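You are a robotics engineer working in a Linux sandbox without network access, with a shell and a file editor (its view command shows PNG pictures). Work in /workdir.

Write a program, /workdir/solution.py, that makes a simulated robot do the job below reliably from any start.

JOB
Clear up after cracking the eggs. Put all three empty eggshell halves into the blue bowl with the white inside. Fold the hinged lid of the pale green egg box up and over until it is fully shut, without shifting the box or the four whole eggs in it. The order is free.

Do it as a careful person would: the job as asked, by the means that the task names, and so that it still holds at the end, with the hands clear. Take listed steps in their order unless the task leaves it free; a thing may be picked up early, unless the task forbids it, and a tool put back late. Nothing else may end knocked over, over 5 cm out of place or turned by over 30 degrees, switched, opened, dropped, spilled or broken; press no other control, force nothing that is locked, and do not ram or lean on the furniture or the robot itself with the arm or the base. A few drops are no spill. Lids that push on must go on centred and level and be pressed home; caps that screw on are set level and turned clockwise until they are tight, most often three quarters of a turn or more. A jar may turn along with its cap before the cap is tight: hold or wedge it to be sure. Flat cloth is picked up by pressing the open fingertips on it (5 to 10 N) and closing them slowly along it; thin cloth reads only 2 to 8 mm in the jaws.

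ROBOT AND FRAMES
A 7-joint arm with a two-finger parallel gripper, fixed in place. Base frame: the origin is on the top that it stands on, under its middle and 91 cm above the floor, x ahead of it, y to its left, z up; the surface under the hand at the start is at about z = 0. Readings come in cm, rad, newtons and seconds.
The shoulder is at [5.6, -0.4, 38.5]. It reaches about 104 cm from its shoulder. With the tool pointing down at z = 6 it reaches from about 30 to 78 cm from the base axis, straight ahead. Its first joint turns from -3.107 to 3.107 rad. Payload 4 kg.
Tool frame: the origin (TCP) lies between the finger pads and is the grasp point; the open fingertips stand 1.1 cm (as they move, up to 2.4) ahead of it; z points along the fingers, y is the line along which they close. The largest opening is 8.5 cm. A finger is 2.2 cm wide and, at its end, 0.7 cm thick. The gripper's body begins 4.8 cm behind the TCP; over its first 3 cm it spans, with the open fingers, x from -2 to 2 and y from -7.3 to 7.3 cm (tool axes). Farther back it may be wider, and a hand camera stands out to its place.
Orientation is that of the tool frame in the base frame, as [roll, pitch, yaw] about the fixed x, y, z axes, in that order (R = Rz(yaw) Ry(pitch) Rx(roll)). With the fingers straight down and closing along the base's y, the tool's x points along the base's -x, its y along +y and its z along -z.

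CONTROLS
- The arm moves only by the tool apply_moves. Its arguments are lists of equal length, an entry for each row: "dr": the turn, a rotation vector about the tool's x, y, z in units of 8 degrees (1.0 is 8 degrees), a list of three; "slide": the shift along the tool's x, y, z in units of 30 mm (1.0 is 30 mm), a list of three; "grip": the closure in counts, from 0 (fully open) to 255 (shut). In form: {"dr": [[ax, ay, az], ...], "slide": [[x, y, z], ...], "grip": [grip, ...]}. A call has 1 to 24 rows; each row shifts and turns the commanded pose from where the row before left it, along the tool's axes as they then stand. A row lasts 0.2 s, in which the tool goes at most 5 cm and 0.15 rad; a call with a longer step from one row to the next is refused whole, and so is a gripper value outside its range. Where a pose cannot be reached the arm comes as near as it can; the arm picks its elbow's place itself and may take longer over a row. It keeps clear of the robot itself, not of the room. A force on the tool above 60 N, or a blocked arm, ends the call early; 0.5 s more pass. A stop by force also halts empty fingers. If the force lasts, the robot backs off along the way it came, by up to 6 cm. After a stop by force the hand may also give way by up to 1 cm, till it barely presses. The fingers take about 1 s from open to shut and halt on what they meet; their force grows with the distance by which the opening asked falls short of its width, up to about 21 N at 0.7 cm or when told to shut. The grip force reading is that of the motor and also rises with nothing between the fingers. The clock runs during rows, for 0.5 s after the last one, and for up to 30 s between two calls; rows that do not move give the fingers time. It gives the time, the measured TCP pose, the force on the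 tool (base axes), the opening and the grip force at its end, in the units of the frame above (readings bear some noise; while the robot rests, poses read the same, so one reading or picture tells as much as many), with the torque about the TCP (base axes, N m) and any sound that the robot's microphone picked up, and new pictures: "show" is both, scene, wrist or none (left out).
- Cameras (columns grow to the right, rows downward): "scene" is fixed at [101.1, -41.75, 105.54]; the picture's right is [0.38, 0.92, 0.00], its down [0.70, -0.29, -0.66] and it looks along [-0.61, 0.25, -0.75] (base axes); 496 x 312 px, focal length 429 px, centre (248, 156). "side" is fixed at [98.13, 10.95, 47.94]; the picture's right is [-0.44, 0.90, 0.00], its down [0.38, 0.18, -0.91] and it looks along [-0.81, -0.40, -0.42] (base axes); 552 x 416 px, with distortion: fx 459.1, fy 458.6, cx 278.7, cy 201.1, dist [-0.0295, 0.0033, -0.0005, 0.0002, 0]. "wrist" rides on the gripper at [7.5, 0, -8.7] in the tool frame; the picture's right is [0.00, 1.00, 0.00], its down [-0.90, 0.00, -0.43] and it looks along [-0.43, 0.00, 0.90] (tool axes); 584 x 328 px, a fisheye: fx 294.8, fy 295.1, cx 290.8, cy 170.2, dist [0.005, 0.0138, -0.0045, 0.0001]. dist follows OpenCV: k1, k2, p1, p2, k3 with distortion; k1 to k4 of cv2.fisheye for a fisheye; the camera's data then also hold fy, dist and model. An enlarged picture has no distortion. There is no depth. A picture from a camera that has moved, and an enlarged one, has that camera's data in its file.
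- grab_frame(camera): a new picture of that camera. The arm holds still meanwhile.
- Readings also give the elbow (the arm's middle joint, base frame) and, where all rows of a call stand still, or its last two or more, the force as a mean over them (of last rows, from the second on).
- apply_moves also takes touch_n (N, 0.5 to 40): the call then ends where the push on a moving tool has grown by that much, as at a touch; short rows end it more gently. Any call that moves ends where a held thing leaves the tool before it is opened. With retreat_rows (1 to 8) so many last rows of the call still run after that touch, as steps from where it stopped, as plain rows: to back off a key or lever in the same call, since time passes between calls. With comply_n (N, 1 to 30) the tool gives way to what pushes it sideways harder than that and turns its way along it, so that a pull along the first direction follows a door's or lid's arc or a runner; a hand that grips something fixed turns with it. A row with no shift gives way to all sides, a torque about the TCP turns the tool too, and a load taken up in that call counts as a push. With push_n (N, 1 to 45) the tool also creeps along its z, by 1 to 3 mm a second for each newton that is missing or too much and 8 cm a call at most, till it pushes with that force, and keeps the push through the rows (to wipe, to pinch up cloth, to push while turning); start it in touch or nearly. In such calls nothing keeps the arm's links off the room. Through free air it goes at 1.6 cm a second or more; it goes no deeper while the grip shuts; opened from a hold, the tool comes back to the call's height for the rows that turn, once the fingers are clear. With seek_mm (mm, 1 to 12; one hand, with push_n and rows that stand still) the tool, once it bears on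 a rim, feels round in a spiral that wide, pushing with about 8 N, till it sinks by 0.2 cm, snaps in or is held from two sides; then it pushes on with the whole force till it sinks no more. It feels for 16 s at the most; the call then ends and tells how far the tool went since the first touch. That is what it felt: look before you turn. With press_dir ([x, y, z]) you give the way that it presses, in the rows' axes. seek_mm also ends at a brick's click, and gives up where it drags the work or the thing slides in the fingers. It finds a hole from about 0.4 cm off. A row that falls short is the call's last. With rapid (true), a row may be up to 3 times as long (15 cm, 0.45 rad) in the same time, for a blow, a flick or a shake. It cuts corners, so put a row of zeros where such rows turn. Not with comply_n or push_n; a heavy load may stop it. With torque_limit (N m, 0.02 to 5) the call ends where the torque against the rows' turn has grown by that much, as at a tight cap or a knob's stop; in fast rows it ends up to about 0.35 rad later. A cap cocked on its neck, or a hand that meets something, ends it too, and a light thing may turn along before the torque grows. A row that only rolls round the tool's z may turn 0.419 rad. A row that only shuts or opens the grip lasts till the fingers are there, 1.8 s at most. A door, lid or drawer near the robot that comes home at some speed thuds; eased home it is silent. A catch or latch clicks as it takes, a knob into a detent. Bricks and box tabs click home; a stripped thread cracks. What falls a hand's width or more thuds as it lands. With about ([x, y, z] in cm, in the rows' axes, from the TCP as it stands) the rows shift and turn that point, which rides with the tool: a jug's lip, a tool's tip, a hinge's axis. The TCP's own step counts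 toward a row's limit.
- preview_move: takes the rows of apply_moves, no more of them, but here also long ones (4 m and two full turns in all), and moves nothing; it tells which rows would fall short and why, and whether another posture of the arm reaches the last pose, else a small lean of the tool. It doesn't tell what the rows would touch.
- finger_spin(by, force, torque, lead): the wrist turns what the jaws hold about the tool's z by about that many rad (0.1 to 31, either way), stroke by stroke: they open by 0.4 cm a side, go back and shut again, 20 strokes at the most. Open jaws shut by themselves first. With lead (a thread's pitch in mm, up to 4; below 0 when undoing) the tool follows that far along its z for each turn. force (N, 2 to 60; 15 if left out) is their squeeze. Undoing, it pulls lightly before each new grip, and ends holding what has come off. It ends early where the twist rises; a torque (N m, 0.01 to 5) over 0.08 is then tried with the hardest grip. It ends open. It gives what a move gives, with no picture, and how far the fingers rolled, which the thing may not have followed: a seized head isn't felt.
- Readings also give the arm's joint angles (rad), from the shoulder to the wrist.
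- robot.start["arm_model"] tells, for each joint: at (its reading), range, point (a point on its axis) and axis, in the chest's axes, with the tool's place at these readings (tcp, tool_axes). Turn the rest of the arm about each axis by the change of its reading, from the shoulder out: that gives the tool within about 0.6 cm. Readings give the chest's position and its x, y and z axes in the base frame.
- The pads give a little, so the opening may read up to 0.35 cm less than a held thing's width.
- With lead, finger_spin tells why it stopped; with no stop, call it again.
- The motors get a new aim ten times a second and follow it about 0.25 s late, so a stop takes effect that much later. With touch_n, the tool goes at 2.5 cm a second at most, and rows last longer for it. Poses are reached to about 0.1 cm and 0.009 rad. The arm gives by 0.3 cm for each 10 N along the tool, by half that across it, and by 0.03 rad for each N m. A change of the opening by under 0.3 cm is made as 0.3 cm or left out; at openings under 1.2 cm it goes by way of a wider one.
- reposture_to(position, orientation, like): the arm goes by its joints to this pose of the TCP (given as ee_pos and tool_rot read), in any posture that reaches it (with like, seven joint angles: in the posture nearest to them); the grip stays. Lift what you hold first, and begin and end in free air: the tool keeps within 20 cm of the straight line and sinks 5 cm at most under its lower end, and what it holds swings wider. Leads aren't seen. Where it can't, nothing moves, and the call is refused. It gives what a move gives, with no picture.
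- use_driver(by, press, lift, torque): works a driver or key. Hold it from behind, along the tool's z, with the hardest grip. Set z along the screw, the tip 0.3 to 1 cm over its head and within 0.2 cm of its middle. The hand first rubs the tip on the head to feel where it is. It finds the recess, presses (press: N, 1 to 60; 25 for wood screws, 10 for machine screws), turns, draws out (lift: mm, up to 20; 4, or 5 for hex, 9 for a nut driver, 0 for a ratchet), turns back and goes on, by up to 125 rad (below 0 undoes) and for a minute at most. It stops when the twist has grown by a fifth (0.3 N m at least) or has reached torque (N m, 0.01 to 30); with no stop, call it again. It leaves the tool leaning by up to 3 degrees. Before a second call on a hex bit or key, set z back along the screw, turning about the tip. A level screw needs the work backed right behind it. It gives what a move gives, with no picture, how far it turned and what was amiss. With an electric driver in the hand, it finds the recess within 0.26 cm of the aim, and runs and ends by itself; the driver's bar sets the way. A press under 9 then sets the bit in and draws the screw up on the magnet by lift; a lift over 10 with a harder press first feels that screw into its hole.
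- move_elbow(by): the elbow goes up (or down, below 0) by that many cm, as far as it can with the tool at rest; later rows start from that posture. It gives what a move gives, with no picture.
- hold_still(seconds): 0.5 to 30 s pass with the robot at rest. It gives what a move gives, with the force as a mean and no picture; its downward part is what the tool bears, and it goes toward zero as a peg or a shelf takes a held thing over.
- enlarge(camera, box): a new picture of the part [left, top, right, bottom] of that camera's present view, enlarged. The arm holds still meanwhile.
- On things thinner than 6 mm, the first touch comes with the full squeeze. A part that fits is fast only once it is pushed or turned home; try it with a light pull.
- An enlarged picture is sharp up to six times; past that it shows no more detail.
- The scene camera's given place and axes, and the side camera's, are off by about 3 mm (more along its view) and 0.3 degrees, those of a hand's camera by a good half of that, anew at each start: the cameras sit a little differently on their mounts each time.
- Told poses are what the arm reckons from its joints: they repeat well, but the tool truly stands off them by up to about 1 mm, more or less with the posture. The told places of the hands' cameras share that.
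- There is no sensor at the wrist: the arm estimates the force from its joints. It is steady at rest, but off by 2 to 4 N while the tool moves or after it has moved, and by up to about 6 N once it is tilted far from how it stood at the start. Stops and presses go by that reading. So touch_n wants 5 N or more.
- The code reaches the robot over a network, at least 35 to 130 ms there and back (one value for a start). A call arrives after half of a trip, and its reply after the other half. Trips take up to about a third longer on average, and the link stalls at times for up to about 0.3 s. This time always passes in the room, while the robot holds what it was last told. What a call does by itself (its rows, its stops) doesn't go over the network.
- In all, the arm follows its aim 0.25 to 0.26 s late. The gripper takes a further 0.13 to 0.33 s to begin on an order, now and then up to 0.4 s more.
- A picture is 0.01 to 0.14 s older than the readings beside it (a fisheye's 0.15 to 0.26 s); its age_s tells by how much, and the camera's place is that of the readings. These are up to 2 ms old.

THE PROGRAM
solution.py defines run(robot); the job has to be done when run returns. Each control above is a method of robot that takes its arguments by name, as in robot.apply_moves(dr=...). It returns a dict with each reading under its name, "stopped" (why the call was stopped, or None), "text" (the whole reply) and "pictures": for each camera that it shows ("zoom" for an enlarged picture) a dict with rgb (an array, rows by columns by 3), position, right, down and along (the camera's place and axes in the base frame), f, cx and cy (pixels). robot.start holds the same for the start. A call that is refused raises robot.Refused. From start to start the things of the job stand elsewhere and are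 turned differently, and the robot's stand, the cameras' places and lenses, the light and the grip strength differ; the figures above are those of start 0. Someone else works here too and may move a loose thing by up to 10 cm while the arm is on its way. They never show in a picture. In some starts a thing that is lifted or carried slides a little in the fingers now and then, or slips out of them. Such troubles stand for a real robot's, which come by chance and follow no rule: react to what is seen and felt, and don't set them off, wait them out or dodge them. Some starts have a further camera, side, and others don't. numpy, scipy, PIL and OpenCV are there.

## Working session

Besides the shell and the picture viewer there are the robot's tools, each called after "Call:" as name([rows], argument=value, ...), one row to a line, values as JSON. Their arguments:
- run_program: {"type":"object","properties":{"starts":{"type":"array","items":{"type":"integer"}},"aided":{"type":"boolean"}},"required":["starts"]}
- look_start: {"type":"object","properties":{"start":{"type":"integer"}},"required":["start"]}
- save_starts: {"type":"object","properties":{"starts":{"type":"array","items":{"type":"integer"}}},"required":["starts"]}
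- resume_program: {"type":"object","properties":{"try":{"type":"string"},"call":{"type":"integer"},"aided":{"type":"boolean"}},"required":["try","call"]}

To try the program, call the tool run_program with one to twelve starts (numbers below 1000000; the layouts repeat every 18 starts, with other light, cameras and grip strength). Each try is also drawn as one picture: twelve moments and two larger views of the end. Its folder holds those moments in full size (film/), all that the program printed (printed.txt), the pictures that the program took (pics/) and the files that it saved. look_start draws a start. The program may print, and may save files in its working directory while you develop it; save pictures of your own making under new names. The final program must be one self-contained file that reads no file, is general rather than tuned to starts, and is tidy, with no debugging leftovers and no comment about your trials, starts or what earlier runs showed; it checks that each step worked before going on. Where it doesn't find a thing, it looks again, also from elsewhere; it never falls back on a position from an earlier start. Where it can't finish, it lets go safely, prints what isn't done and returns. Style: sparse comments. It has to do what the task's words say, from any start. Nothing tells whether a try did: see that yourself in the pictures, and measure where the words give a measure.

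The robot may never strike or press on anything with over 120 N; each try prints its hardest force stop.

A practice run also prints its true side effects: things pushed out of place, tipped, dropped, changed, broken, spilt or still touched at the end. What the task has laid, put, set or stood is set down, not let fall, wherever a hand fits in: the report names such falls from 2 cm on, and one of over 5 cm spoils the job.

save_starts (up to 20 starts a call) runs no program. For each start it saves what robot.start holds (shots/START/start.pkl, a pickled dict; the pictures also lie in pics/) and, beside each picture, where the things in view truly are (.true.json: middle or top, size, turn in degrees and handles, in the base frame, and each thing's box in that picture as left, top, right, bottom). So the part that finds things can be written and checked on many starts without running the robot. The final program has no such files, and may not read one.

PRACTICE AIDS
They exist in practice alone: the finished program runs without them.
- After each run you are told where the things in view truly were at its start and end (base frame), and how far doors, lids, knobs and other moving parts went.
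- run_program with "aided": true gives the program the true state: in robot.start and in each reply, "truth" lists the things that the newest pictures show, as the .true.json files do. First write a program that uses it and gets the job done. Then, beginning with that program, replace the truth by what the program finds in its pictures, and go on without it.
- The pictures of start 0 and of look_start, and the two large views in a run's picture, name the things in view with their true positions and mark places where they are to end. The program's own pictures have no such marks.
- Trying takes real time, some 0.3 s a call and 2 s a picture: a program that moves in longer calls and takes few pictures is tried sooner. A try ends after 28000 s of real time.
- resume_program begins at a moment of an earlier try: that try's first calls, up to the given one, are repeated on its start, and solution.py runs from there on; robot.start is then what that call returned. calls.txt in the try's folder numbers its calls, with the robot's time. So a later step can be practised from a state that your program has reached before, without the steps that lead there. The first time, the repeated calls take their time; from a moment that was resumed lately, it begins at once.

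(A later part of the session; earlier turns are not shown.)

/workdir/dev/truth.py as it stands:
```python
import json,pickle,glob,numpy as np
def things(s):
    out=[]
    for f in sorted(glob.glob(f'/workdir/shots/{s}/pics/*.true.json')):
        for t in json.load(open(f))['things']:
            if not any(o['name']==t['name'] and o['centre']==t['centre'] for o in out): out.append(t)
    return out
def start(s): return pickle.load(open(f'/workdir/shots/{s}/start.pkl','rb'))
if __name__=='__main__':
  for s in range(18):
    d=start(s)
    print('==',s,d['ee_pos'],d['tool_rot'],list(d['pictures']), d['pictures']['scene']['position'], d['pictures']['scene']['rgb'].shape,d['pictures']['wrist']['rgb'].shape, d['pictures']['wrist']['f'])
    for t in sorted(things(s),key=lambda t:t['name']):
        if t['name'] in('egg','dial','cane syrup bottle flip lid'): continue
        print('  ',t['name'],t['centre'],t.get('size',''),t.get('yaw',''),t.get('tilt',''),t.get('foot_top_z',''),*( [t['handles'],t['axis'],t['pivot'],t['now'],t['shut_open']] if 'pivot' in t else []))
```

View /workdir/dev/m_scene0.png

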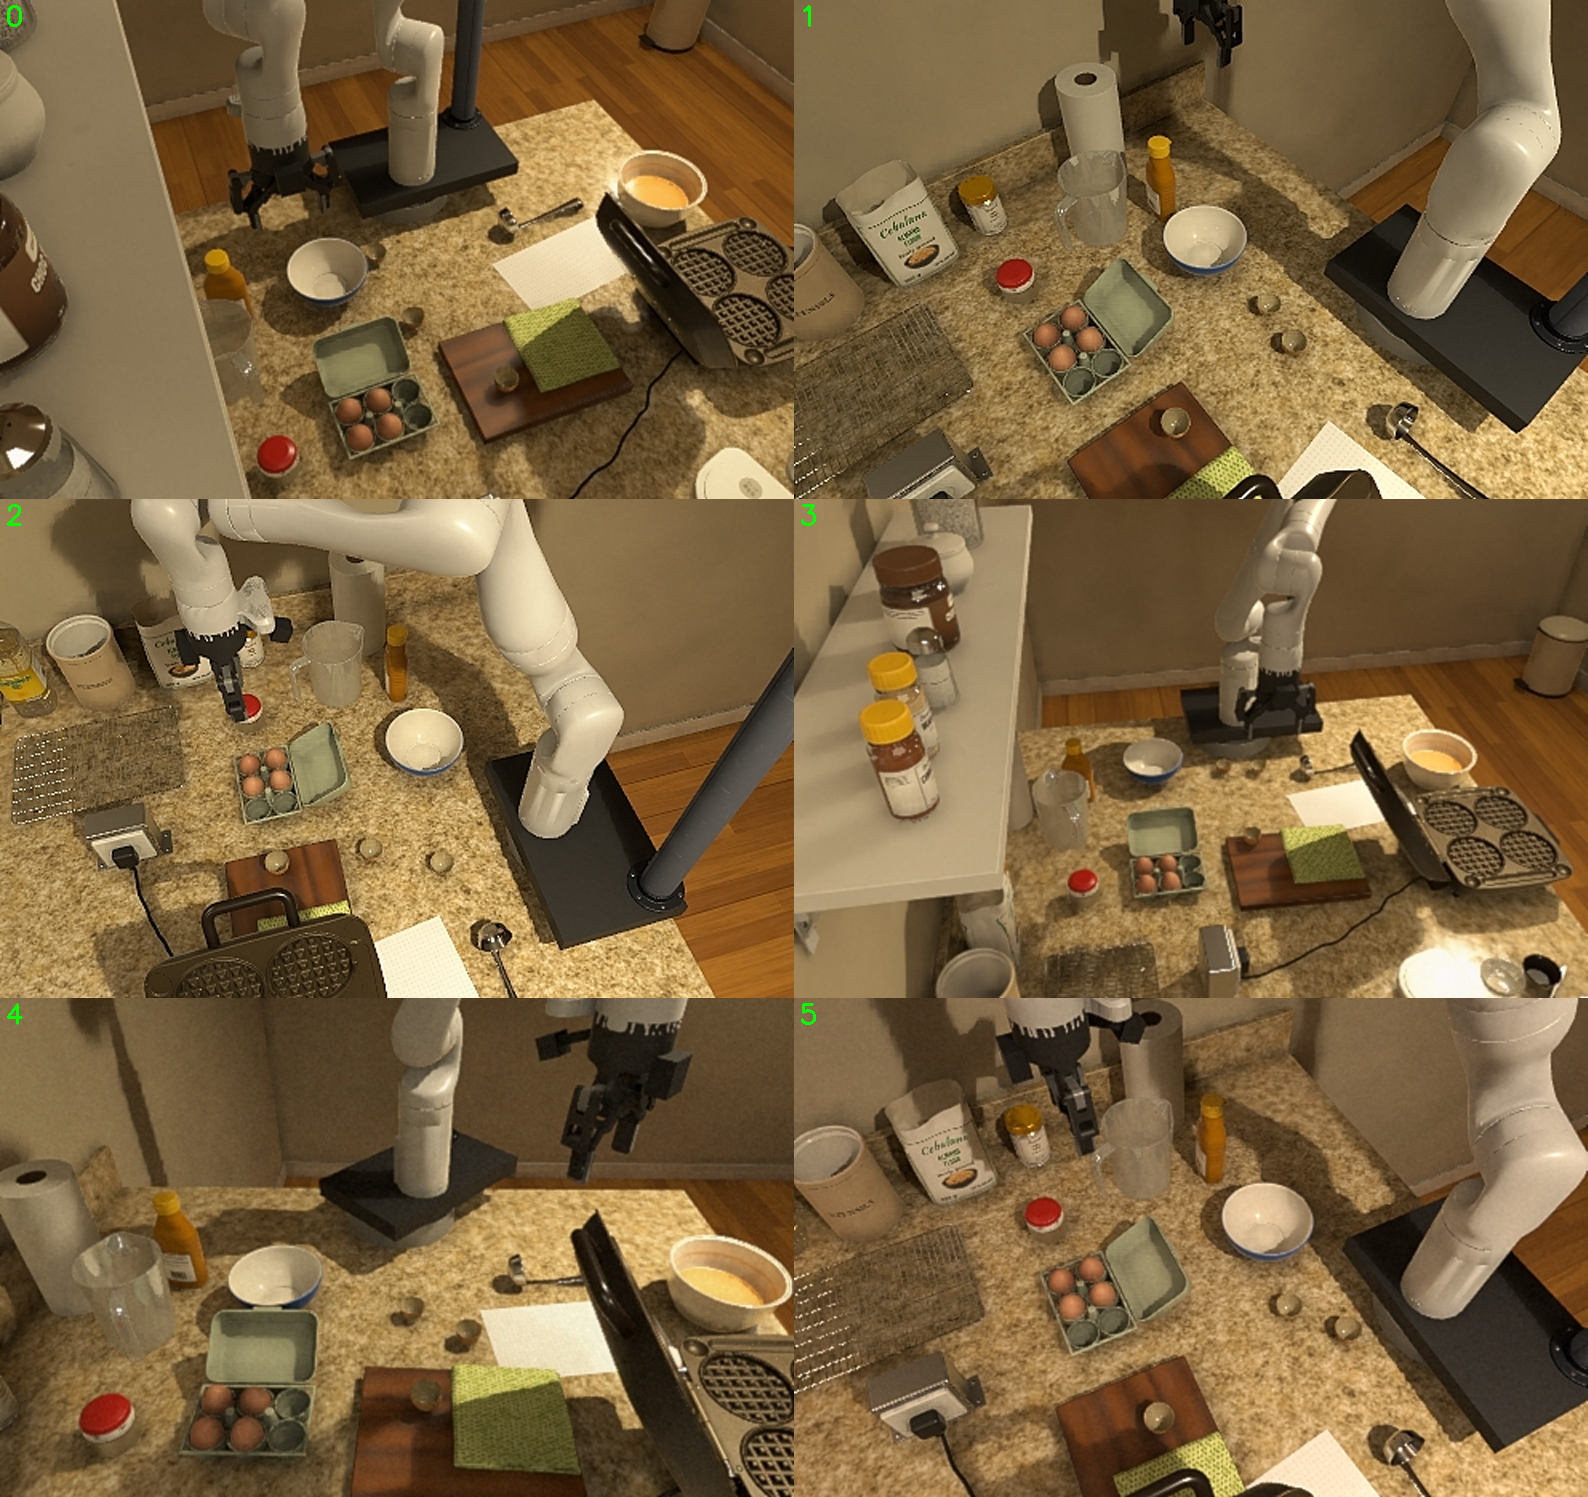

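View /workdir/dev/m_wrist0.png

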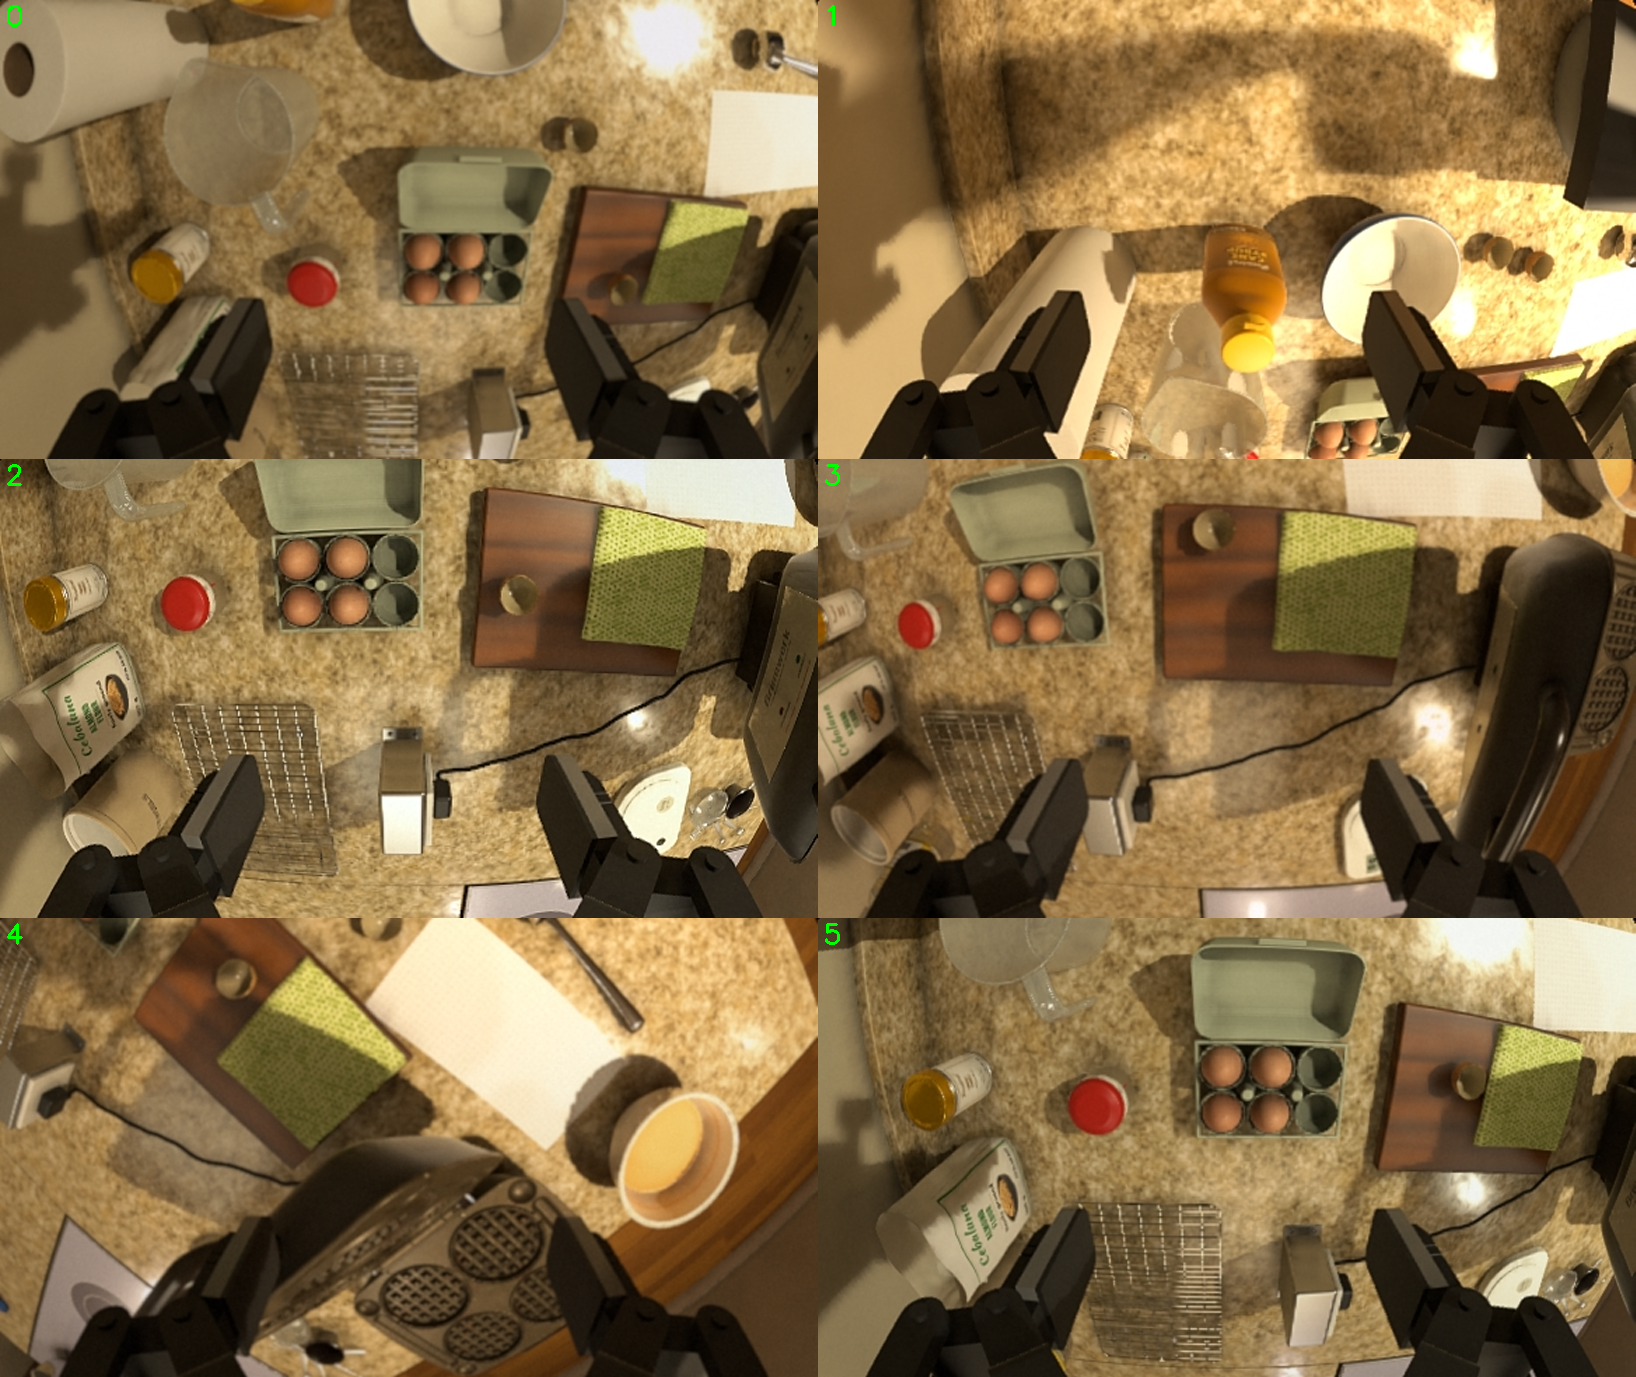

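View /workdir/dev/m_side0.png

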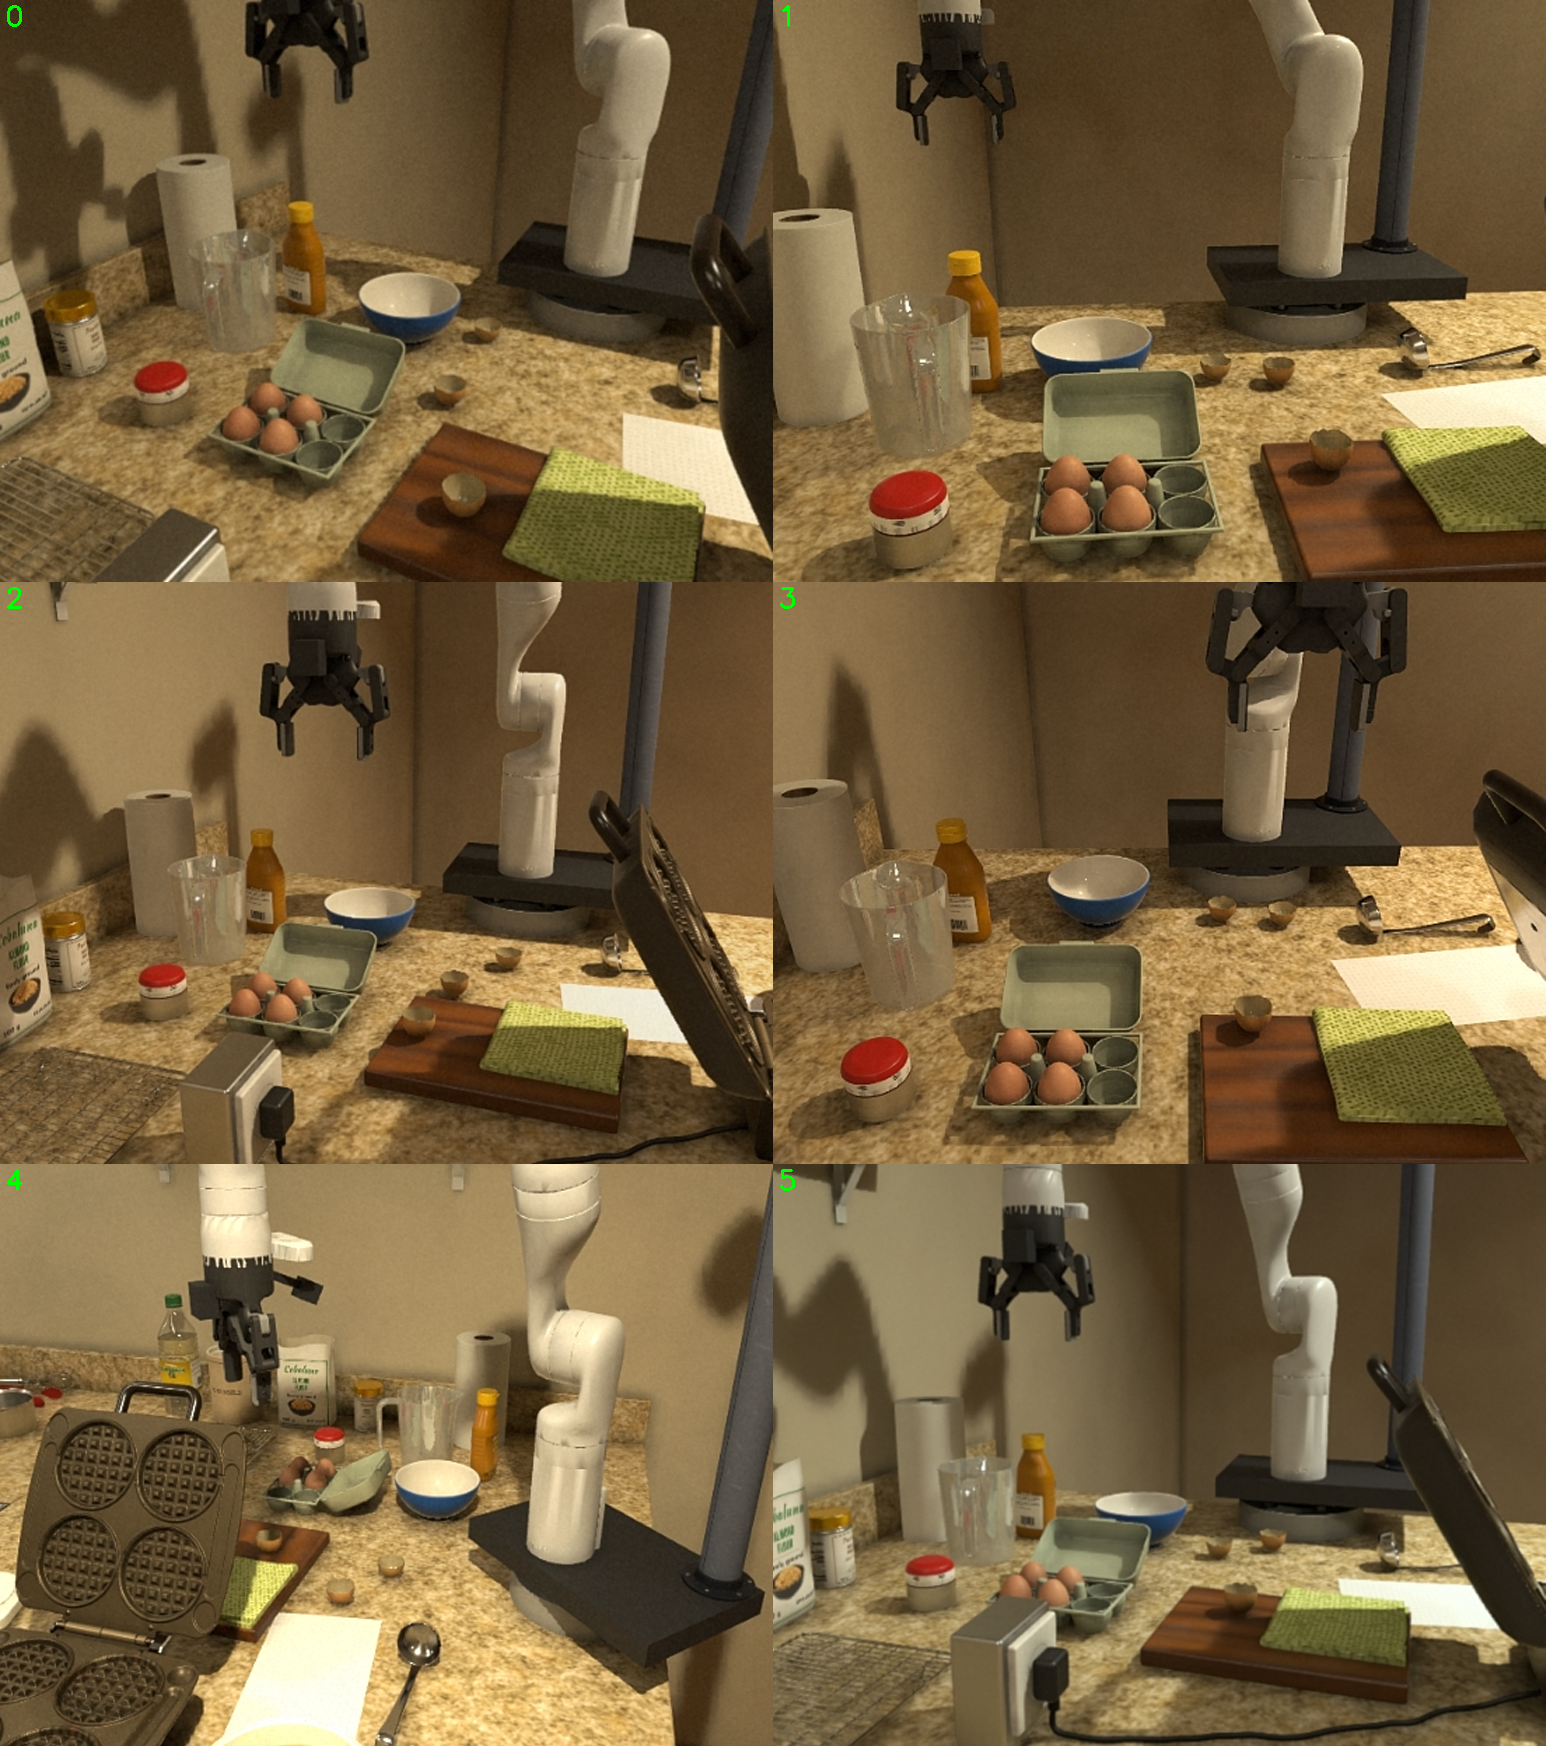

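View /workdir/dev/m_scene1.png

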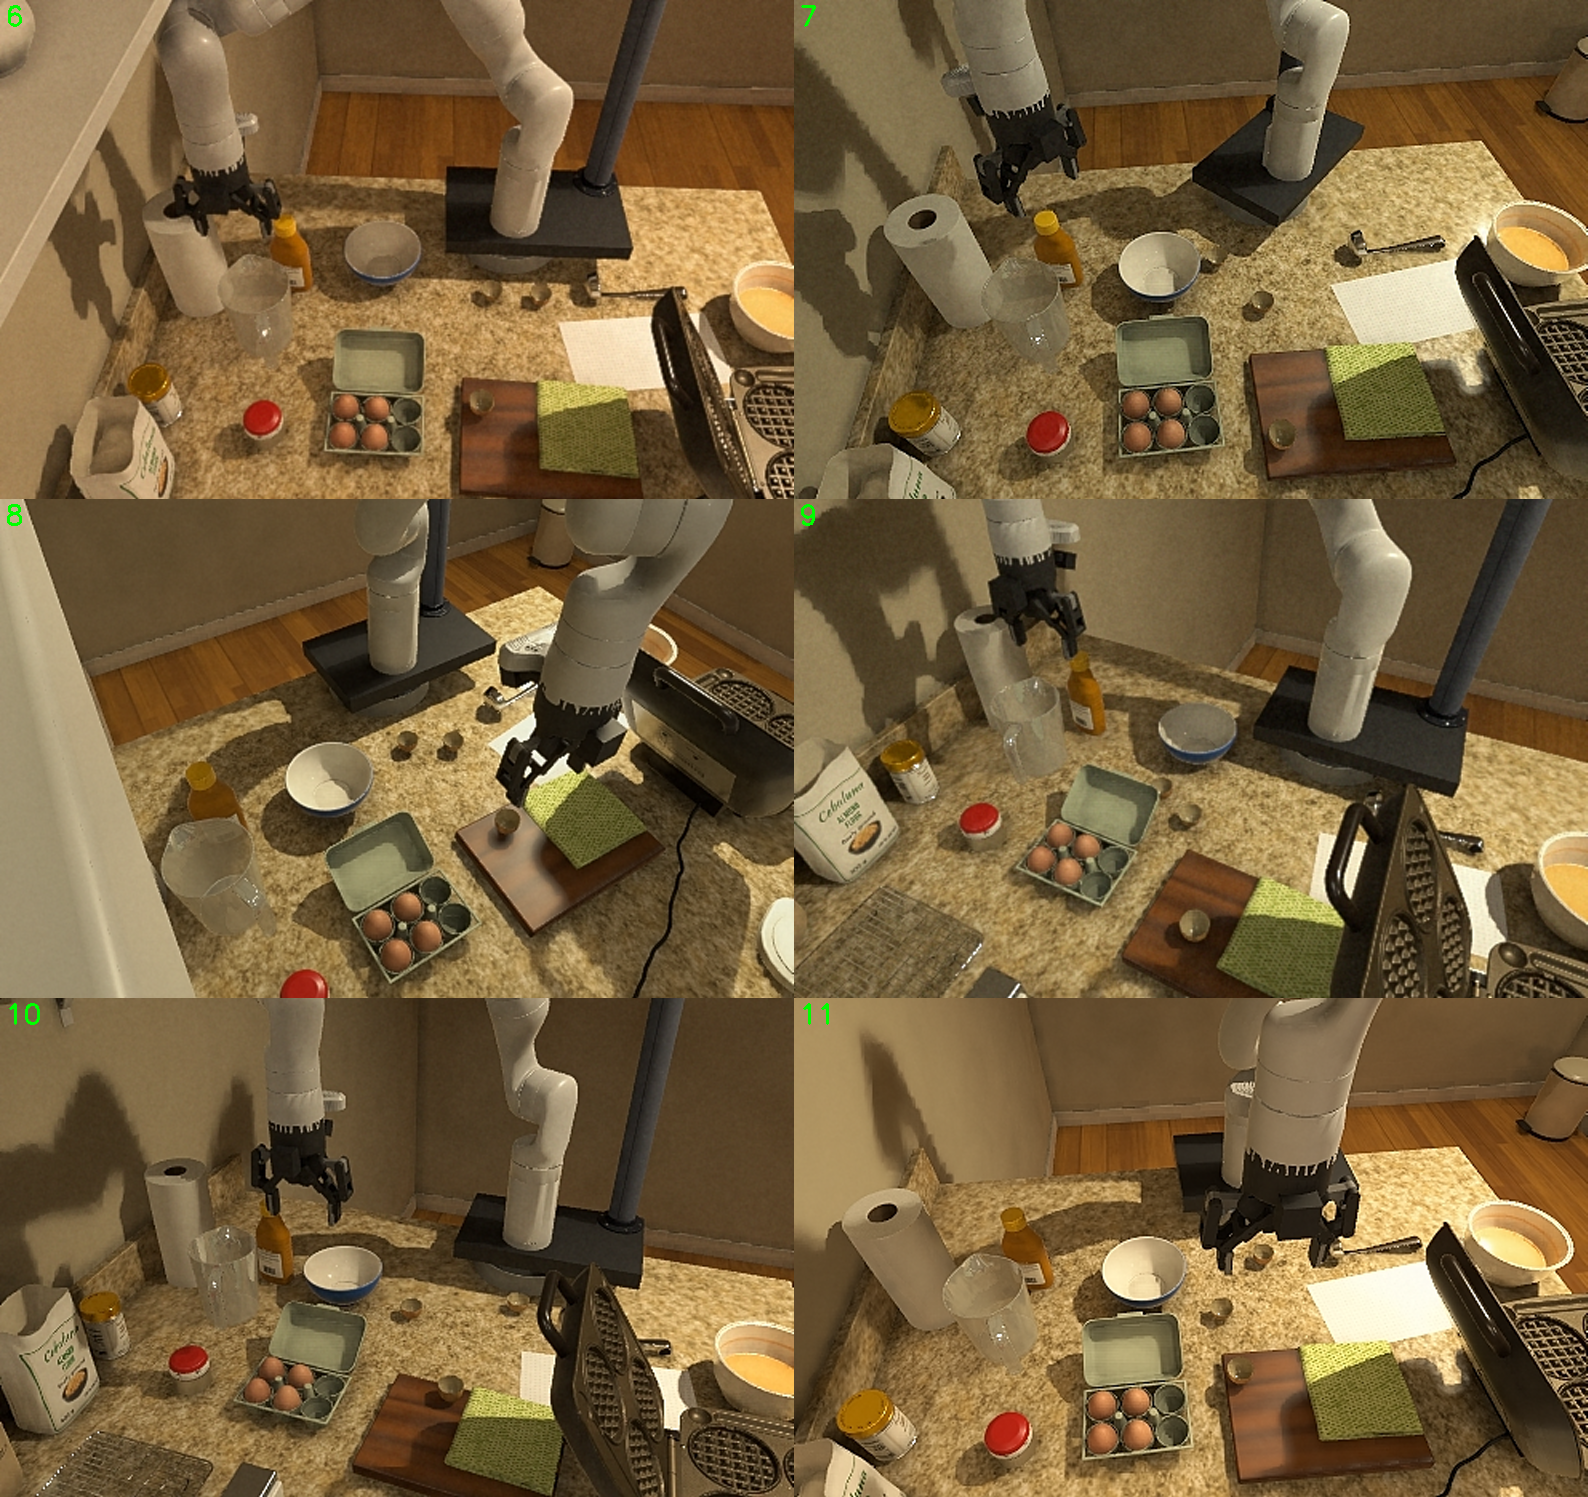

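View /workdir/dev/m_scene2.png

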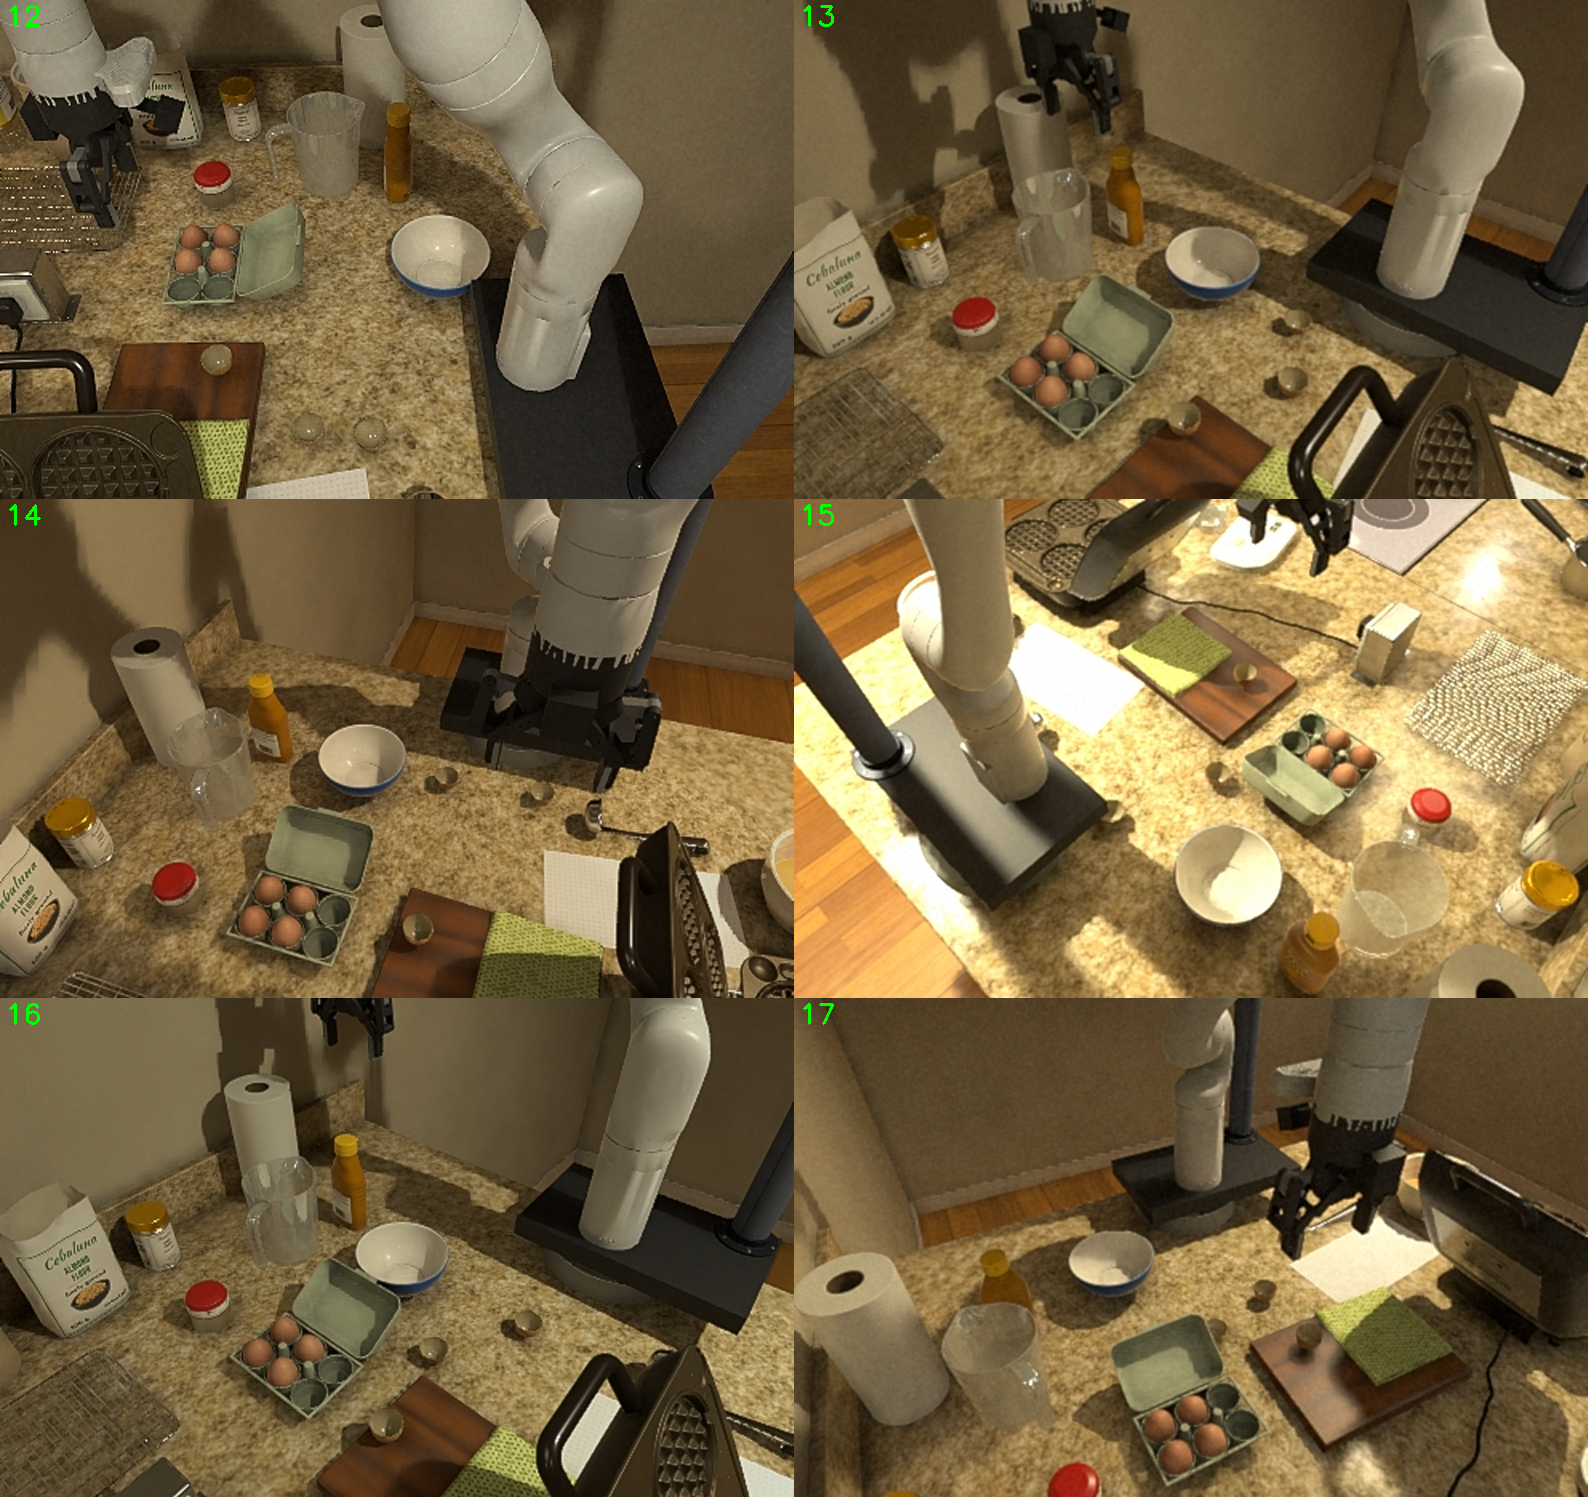

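Call:
save_starts(starts=[18,19,20,21,22,23,24,25,26,27,28,29,30,31,32,33,34,35])

```text
shots/18: start.pkl, pics/000_scene.true.json, pics/000_wrist.true.json, pics/000_side.true.json
shots/19: start.pkl, pics/000_scene.true.json, pics/000_wrist.true.json, pics/000_side.true.json
shots/20: start.pkl, pics/000_scene.true.json, pics/000_wrist.true.json, pics/000_side.true.json
shots/21: start.pkl, pics/000_scene.true.json, pics/000_wrist.true.json, pics/000_side.true.json
shots/22: start.pkl, pics/000_scene.true.json, pics/000_wrist.true.json, pics/000_side.true.json
shots/23: start.pkl, pics/000_scene.true.json, pics/000_wrist.true.json, pics/000_side.true.json
shots/24: start.pkl, pics/000_scene.true.json, pics/000_wrist.true.json, pics/000_side.true.json
shots/25: start.pkl, pics/000_scene.true.json, pics/000_wrist.true.json, pics/000_side.true.json
shots/26: start.pkl, pics/000_scene.true.json, pics/000_wrist.true.json, pics/000_side.true.json
shots/27: start.pkl, pics/000_scene.true.json, pics/000_wrist.true.json, pics/000_side.true.json
shots/28: start.pkl, pics/000_scene.true.json, pics/000_wrist.true.json, pics/000_side.true.json
shots/29: start.pkl, pics/000_scene.true.json, pics/000_wrist.true.json, pics/000_side.true.json
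shots/30: start.pkl, pics/000_scene.true.json, pics/000_wrist.true.json, pics/000_side.true.json
shots/31: start.pkl, pics/000_scene.true.json, pics/000_wrist.true.json, pics/000_side.true.json
shots/32: start.pkl, pics/000_scene.true.json, pics/000_wrist.true.json, pics/000_side.true.json
shots/33: start.pkl, pics/000_scene.true.json, pics/000_wrist.true.json, pics/000_side.true.json
shots/34: start.pkl, pics/000_scene.true.json, pics/000_wrist.true.json, pics/000_side.true.json
shots/35: start.pkl, pics/000_scene.true.json, pics/000_wrist.true.json, pics/000_side.true.json
```

```bash
cd /workdir; python3 - <<'E'
import sys; sys.path.insert(0,'dev')
from truth import *
for s in range(36):
    d=start(s); P=d['pictures']
    T=things(s)
    print(s,d['ee_pos'],list(P),P['scene']['position'],P['scene']['f'],'wr',P['wrist']['f'],P['wrist']['cx'],np.round(P['wrist']['position']-np.array(d['ee_pos']),1), [t['centre'][:2] for t in T if t['name']=='egg bowl'])
E
```

```text
0 [34.27, -30.7, 36.91] ['scene', 'wrist', 'side'] [101.1  -41.75 105.54] 428.6 wr 294.8 290.8 [-7.6  0.   8.8] [[21.1, -23.4]]
1 [8.66, -48.6, 30.34] ['scene', 'wrist', 'side'] [62.32 13.52 77.44] 328.2 wr 294.8 290.8 [-7.6 -0.1  8.8] [[22.0, -32.0]]
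2 [51.27, -18.1, 36.77] ['scene', 'wrist', 'side'] [ 46.1   49.84 112.22] 428.6 wr 294.8 290.8 [-7.5  0.1  8.8] [[20.3, -23.3]]
3 [49.65, -3.22, 37.72] ['scene', 'wrist', 'side'] [149.01 -34.11 113.49] 428.6 wr 294.8 290.8 [-7.4  0.   8.8] [[15.1, -23.3]]
4 [44.57, -13.8, 36.49] ['scene', 'wrist', 'side'] [ 67.76 -66.94  65.57] 354.9 wr 294.8 290.8 [-7.5 -0.1  8.8] [[4.6, -32.6]]
5 [46.16, -28.59, 35.35] ['scene', 'wrist', 'side'] [55.52 22.67 83.28] 367.0 wr 294.8 290.8 [-7.5  0.1  8.7] [[19.4, -23.7]]
6 [29.55, -45.6, 30.35] ['scene', 'wrist', 'side'] [ 98.27 -18.16 105.03] 428.6 wr 294.8 290.8 [-7.5 -0.1  8.8] [[11.4, -25.0]]
7 [-5.33, -48.12, 33.12] ['scene', 'wrist', 'side'] [ 40.73 -73.99  80.38] 320.2 wr 294.8 290.8 [-7.4  0.1  8.8] [[0.0, -33.4]]
8 [53.58, -8.84, 28.87] ['scene', 'wrist', 'side'] [ 75.88 -43.05  75.72] 323.2 wr 294.8 290.8 [-7.5  0.1  8.8] [[22.9, -23.3]]
9 [28.99, -41.81, 28.85] ['scene', 'wrist', 'side'] [80.93  7.04 70.17] 323.6 wr 294.8 290.8 [-7.5  0.1  8.8] [[13.1, -23.6]]
10 [42.87, -28.91, 30.93] ['scene', 'wrist', 'side'] [120.8    9.95  80.6 ] 428.6 wr 294.8 290.8 [-7.6  0.1  8.8] [[22.0, -32.0]]
11 [50.62, -7.64, 36.06] ['scene', 'wrist', 'side'] [ 84.15 -20.09  75.55] 320.4 wr 294.8 290.8 [-7.6  0.1  8.8] [[25.1, -21.3]]
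12 [53.17, -11.24, 30.33] ['scene', 'wrist', 'side'] [25.2  44.92 80.97] 421.4 wr 294.8 290.8 [-7.4  0.   8.7] [[15.3, -21.5]]
13 [29.97, -39.26, 31.99] ['scene', 'wrist', 'side'] [74.41 14.83 66.79] 373.5 wr 294.8 290.8 [-7.5  0.   8.8] [[16.7, -26.9]]
14 [46.64, 3.85, 38.8] ['scene', 'wrist', 'side'] [82.79  0.72 76.16] 349.6 wr 294.8 290.8 [-7.5 -0.1  8.8] [[22.0, -24.0]]
15 [42.53, -17.2, 38.28] ['scene', 'wrist', 'side'] [-11.55 -51.43  85.47] 378.4 wr 294.8 290.8 [-7.4 -0.   8.8] [[17.0, -32.0]]
16 [16.66, -42.82, 32.16] ['scene', 'wrist', 'side'] [79.75 16.53 65.99] 350.0 wr 294.8 290.8 [-7.4 -0.   8.7] [[27.2, -24.4]]
17 [53.33, -10.65, 33.0] ['scene', 'wrist', 'side'] [ 84.23 -43.76  67.34] 322.8 wr 294.8 290.8 [-7.6  0.1  8.8] [[16.6, -23.1]]
18 [13.21, -35.25, 37.65] ['scene', 'wrist', 'side'] [87.74  7.32 68.92] 317.6 wr 294.8 290.8 [-7.6 -0.1  8.8] [[21.1, -23.4]]
19 [34.32, -39.54, 37.15] ['scene', 'wrist', 'side'] [ 79.53 -14.41  77.89] 332.1 wr 294.8 290.8 [-7.6  0.   8.8] [[22.0, -32.0]]
20 [54.0, -6.0, 33.13] ['scene', 'wrist', 'side'] [120.35 -18.74  86.17] 428.6 wr 294.8 290.8 [-7.5  0.1  8.8] [[20.3, -23.3]]
21 [55.64, -12.19, 33.35] ['scene', 'wrist', 'side'] [21.47 46.31 75.13] 405.4 wr 294.8 290.8 [-7.5  0.1  8.8] [[15.1, -23.3]]
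22 [30.73, -34.21, 34.99] ['scene', 'wrist', 'side'] [65.39 -7.66 79.54] 401.8 wr 294.8 290.8 [-7.6  0.1  8.8] [[4.6, -32.6]]
23 [50.95, -18.88, 34.83] ['scene', 'wrist', 'side'] [53.23 21.56 84.94] 375.4 wr 294.8 290.8 [-7.5 -0.1  8.8] [[19.4, -23.7]]
24 [37.03, -23.7, 31.78] ['scene', 'wrist', 'side'] [69.81 16.72 77.53] 366.0 wr 294.8 290.8 [-7.6 -0.   8.8] [[11.4, -25.0]]
25 [37.44, -26.74, 34.73] ['scene', 'wrist', 'side'] [ 36.79 -75.57  78.63] 311.2 wr 294.8 290.8 [-7.4  0.   8.8] [[0.0, -33.4]]
26 [48.78, -14.31, 35.8] ['scene', 'wrist', 'side'] [ 91.84 -37.47  60.06] 341.1 wr 294.8 290.8 [-7.6 -0.1  8.8] [[22.9, -23.3]]
27 [24.79, -38.73, 32.57] ['scene', 'wrist', 'side'] [68.49 15.18 78.17] 335.3 wr 294.8 290.8 [-7.6  0.   8.8] [[13.1, -23.6]]
28 [9.0, -47.06, 33.26] ['scene', 'wrist', 'side'] [75.29 13.25 76.41] 345.5 wr 294.8 290.8 [-7.4  0.   8.8] [[22.0, -32.0]]
29 [23.11, -49.69, 28.28] ['scene', 'wrist', 'side'] [ 91.95 -38.67  67.69] 349.4 wr 294.8 290.8 [-7.5 -0.   8.8] [[25.1, -21.3]]
30 [45.51, 6.47, 38.94] ['scene', 'wrist', 'side'] [ 64.59 -42.19  85.79] 322.2 wr 294.8 290.8 [-7.4  0.1  8.8] [[15.3, -21.5]]
31 [21.35, -40.72, 34.07] ['scene', 'wrist', 'side'] [85.    6.55 59.  ] 375.3 wr 294.8 290.8 [-7.5  0.1  8.8] [[16.7, -26.9]]
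32 [53.52, -5.03, 37.74] ['scene', 'wrist', 'side'] [109.79 -26.63  98.94] 428.6 wr 294.8 290.8 [-7.6  0.   8.8] [[22.0, -24.0]]
33 [50.45, -2.37, 38.2] ['scene', 'wrist', 'side'] [ 78.47 -33.91  80.26] 331.6 wr 294.8 290.8 [-7.4  0.1  8.8] [[17.0, -32.0]]
34 [34.17, -34.43, 28.26] ['scene', 'wrist', 'side'] [ 79.07 -35.75  75.57] 322.3 wr 294.8 290.8 [-7.5 -0.   8.7] [[27.2, -24.4]]
35 [50.79, 19.36, 33.8] ['scene', 'wrist', 'side'] [95.13 13.29 62.21] 391.3 wr 294.8 290.8 [-7.4 -0.1  8.8] [[16.6, -23.1]]
```

```bash
cd /workdir; ls; cat > dev/lib0.py <<'E'
import numpy as np, cv2, pickle
from scipy.spatial.transform import Rotation as Rot
A=np.array
def Rm(r): return Rot.from_euler('xyz',r).as_matrix()
def down(yaw=0.,tilt=0.,az=0.):
    "yaw 0: camera toward -x. tilt: fingers point toward azimuth az by tilt (deg)"
    R=Rot.from_euler('z',yaw,degrees=True).as_matrix()@np.diag([-1.,1,-1])
    a=np.radians(az); ax=A([np.sin(a),-np.cos(a),0])
    return Rot.from_rotvec(ax*np.radians(tilt)).as_matrix()@R
class Arm:
    def __init__(s,robot):
        s.r=robot; s.take(robot.start); s.grip=0; s.n=0; s.log=[]
    def take(s,o):
        s.o=o; s.p=A(o['ee_pos'],float); s.R=Rm(o['tool_rot']); return o
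    def rows(s,way,step=4.5,turn=0.14):
        p,R=s.p,s.R; dr=[];sl=[]
        for q,Q in way:
            q=A(q,float); rv=Rot.from_matrix(R.T@Q).as_rotvec()
            n=int(max(1,np.ceil(np.linalg.norm(q-p)/step),np.ceil(np.linalg.norm(rv)/turn)))
            d=(q-p)/n
            for i in range(n):
                sl.append((R.T@d/3).tolist()); dr.append((np.degrees(rv/n)/8).tolist())
                R=R@Rot.from_rotvec(rv/n).as_matrix()
            p=q
        return dr,sl
    def path(s,way,grip=None,step=4.5,turn=0.14,rest=0,**k):
        if grip is not None: s.grip=grip
        dr,sl=s.rows(way,step,turn)
        dr+=[[0,0,0]]*rest; sl+=[[0,0,0]]*rest
        for i in range(0,len(dr),24):
            kk=dict(k)
            if i+24<len(dr): kk.pop('show',None)
            o=s.take(s.r.apply_moves(dr=dr[i:i+24],slide=sl[i:i+24],grip=[int(s.grip)]*len(dr[i:i+24]),**kk))
            if o['stopped']: print('STOP',o['stopped']); break
        print('t',o['clock'],'at',o['ee_pos'],'err',np.round(s.p-A(way[-1][0]),2),round(np.degrees(Rot.from_matrix(s.R.T@way[-1][1]).magnitude()),2),'F',o['ft_force'],'w',o['gripper_width'],o['gripper_force'],'q',o['joint angles'])
        return o
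    def go(s,p,R=None,**k): return s.path([(p,s.R if R is None else R)],**k)
    def setgrip(s,g,**k):
        s.grip=g; o=s.take(s.r.apply_moves(dr=[[0,0,0]],slide=[[0,0,0]],grip=[int(g)],**k)); print('grip',g,o['gripper_width'],o['gripper_force'],o['ft_force'],o['stopped']); return o
    def zoom(s,cam,P,rad):
        c=s.r.start['pictures'][cam] if cam!='wrist' else s.r.grab_frame(camera='wrist')['pictures']['wrist']
        u,v=proj(c,A(P,float)); k=rad*c['f']/np.linalg.norm(A(P)-c['position'])
        H,W=c['rgb'].shape[:2]
        return s.r.enlarge(camera=cam,box=[int(max(0,u-k)),int(max(0,v-k)),int(min(W,u+k)),int(min(H,v+k))])
def proj(c,P):
    d=P-c['position']; x=d@c['right'];y=d@c['down'];z=d@c['along']
    if c.get('model')=='fisheye':
        r=np.hypot(x,y)+1e-9; t=np.arctan2(r,z); k=c['dist']; t2=t*t
        g=t*(1+t2*(k[0]+t2*(k[1]+t2*(k[2]+t2*k[3]))))/r; x,y=x*g,y*g
    else:
        x,y=x/z,y/z
        if 'dist' in c and c['dist'] is not None:
            k1,k2,p1,p2,k3=c['dist']; r=x*x+y*y; g=1+r*(k1+r*(k2+r*k3))
            x,y=x*g+2*p1*x*y+p2*(r+2*x*x),y*g+p1*(r+2*y*y)+2*p2*x*y
    return np.stack([c['f']*x+c['cx'],c.get('fy',c['f'])*y+c['cy']],-1)
E
cat > dev/e1.py <<'E'
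def run(robot):
    a=Arm(robot)
    a.go([44,-13,36],down(0))
    a.go([36,-13,22],down(0))
    o=a.zoom('side',a.p+[0,0,10],17); print(o['text']); print({k:(v.shape if k=='rgb' else v) for k,v in o['pictures']['zoom'].items()})
    a.zoom('scene',a.p+[0,0,10],17)
    a.zoom('side',[16,-38,4],13)
    a.zoom('side',[0,0,8],22)
    a.zoom('side',[22,-18.8,1.3],5)
    a.go([36,-13,22],down(-90),show='both')
    a.zoom('side',a.p+[0,0,10],17)
    a.go([22,-18.8,20],down(-45),show='both')
    o=a.zoom('wrist',[22,-18.8,1.3],5); print({k:(v.shape if k=='rgb' else v) for k,v in o['pictures']['zoom'].items()})
    a.go([22,-18.8,8],down(-45),show='wrist')
    a.zoom('wrist',[22,-18.8,1.3],4)
    for g in (60,100,120,140,180,220,255,0):
        a.setgrip(g)
        if g in (120,255): a.zoom('side',a.p+[0,0,1],7)
    a.go([22,-18.8,3.0],down(-45),show='wrist')
    a.zoom('side',a.p+[0,0,1],7)
    for g in (110,125,135,145,160,200,255):
        o=a.setgrip(g)
    print(o['text'])
    a.zoom('side',a.p+[0,0,1],7)
    a.go([22,-18.8,12.0],show='wrist')
    a.zoom('side',a.p+[0,0,1],7)
    a.go([4.6,-32.6,14.0],show='wrist')
    a.zoom('side',[4.6,-32.6,7],11)
    o=a.go([4.6,-32.6,2.0],touch_n=5,step=0.5,show='wrist'); print(o['text'])
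    a.setgrip(100,show='wrist')
    a.go([4.6,-32.6,16.0],show='wrist')
    a.zoom('wrist',[4.6,-32.6,3],9)
E
cat dev/lib0.py dev/e1.py > solution.py
```

```text
dev
pics
shots
start0
```

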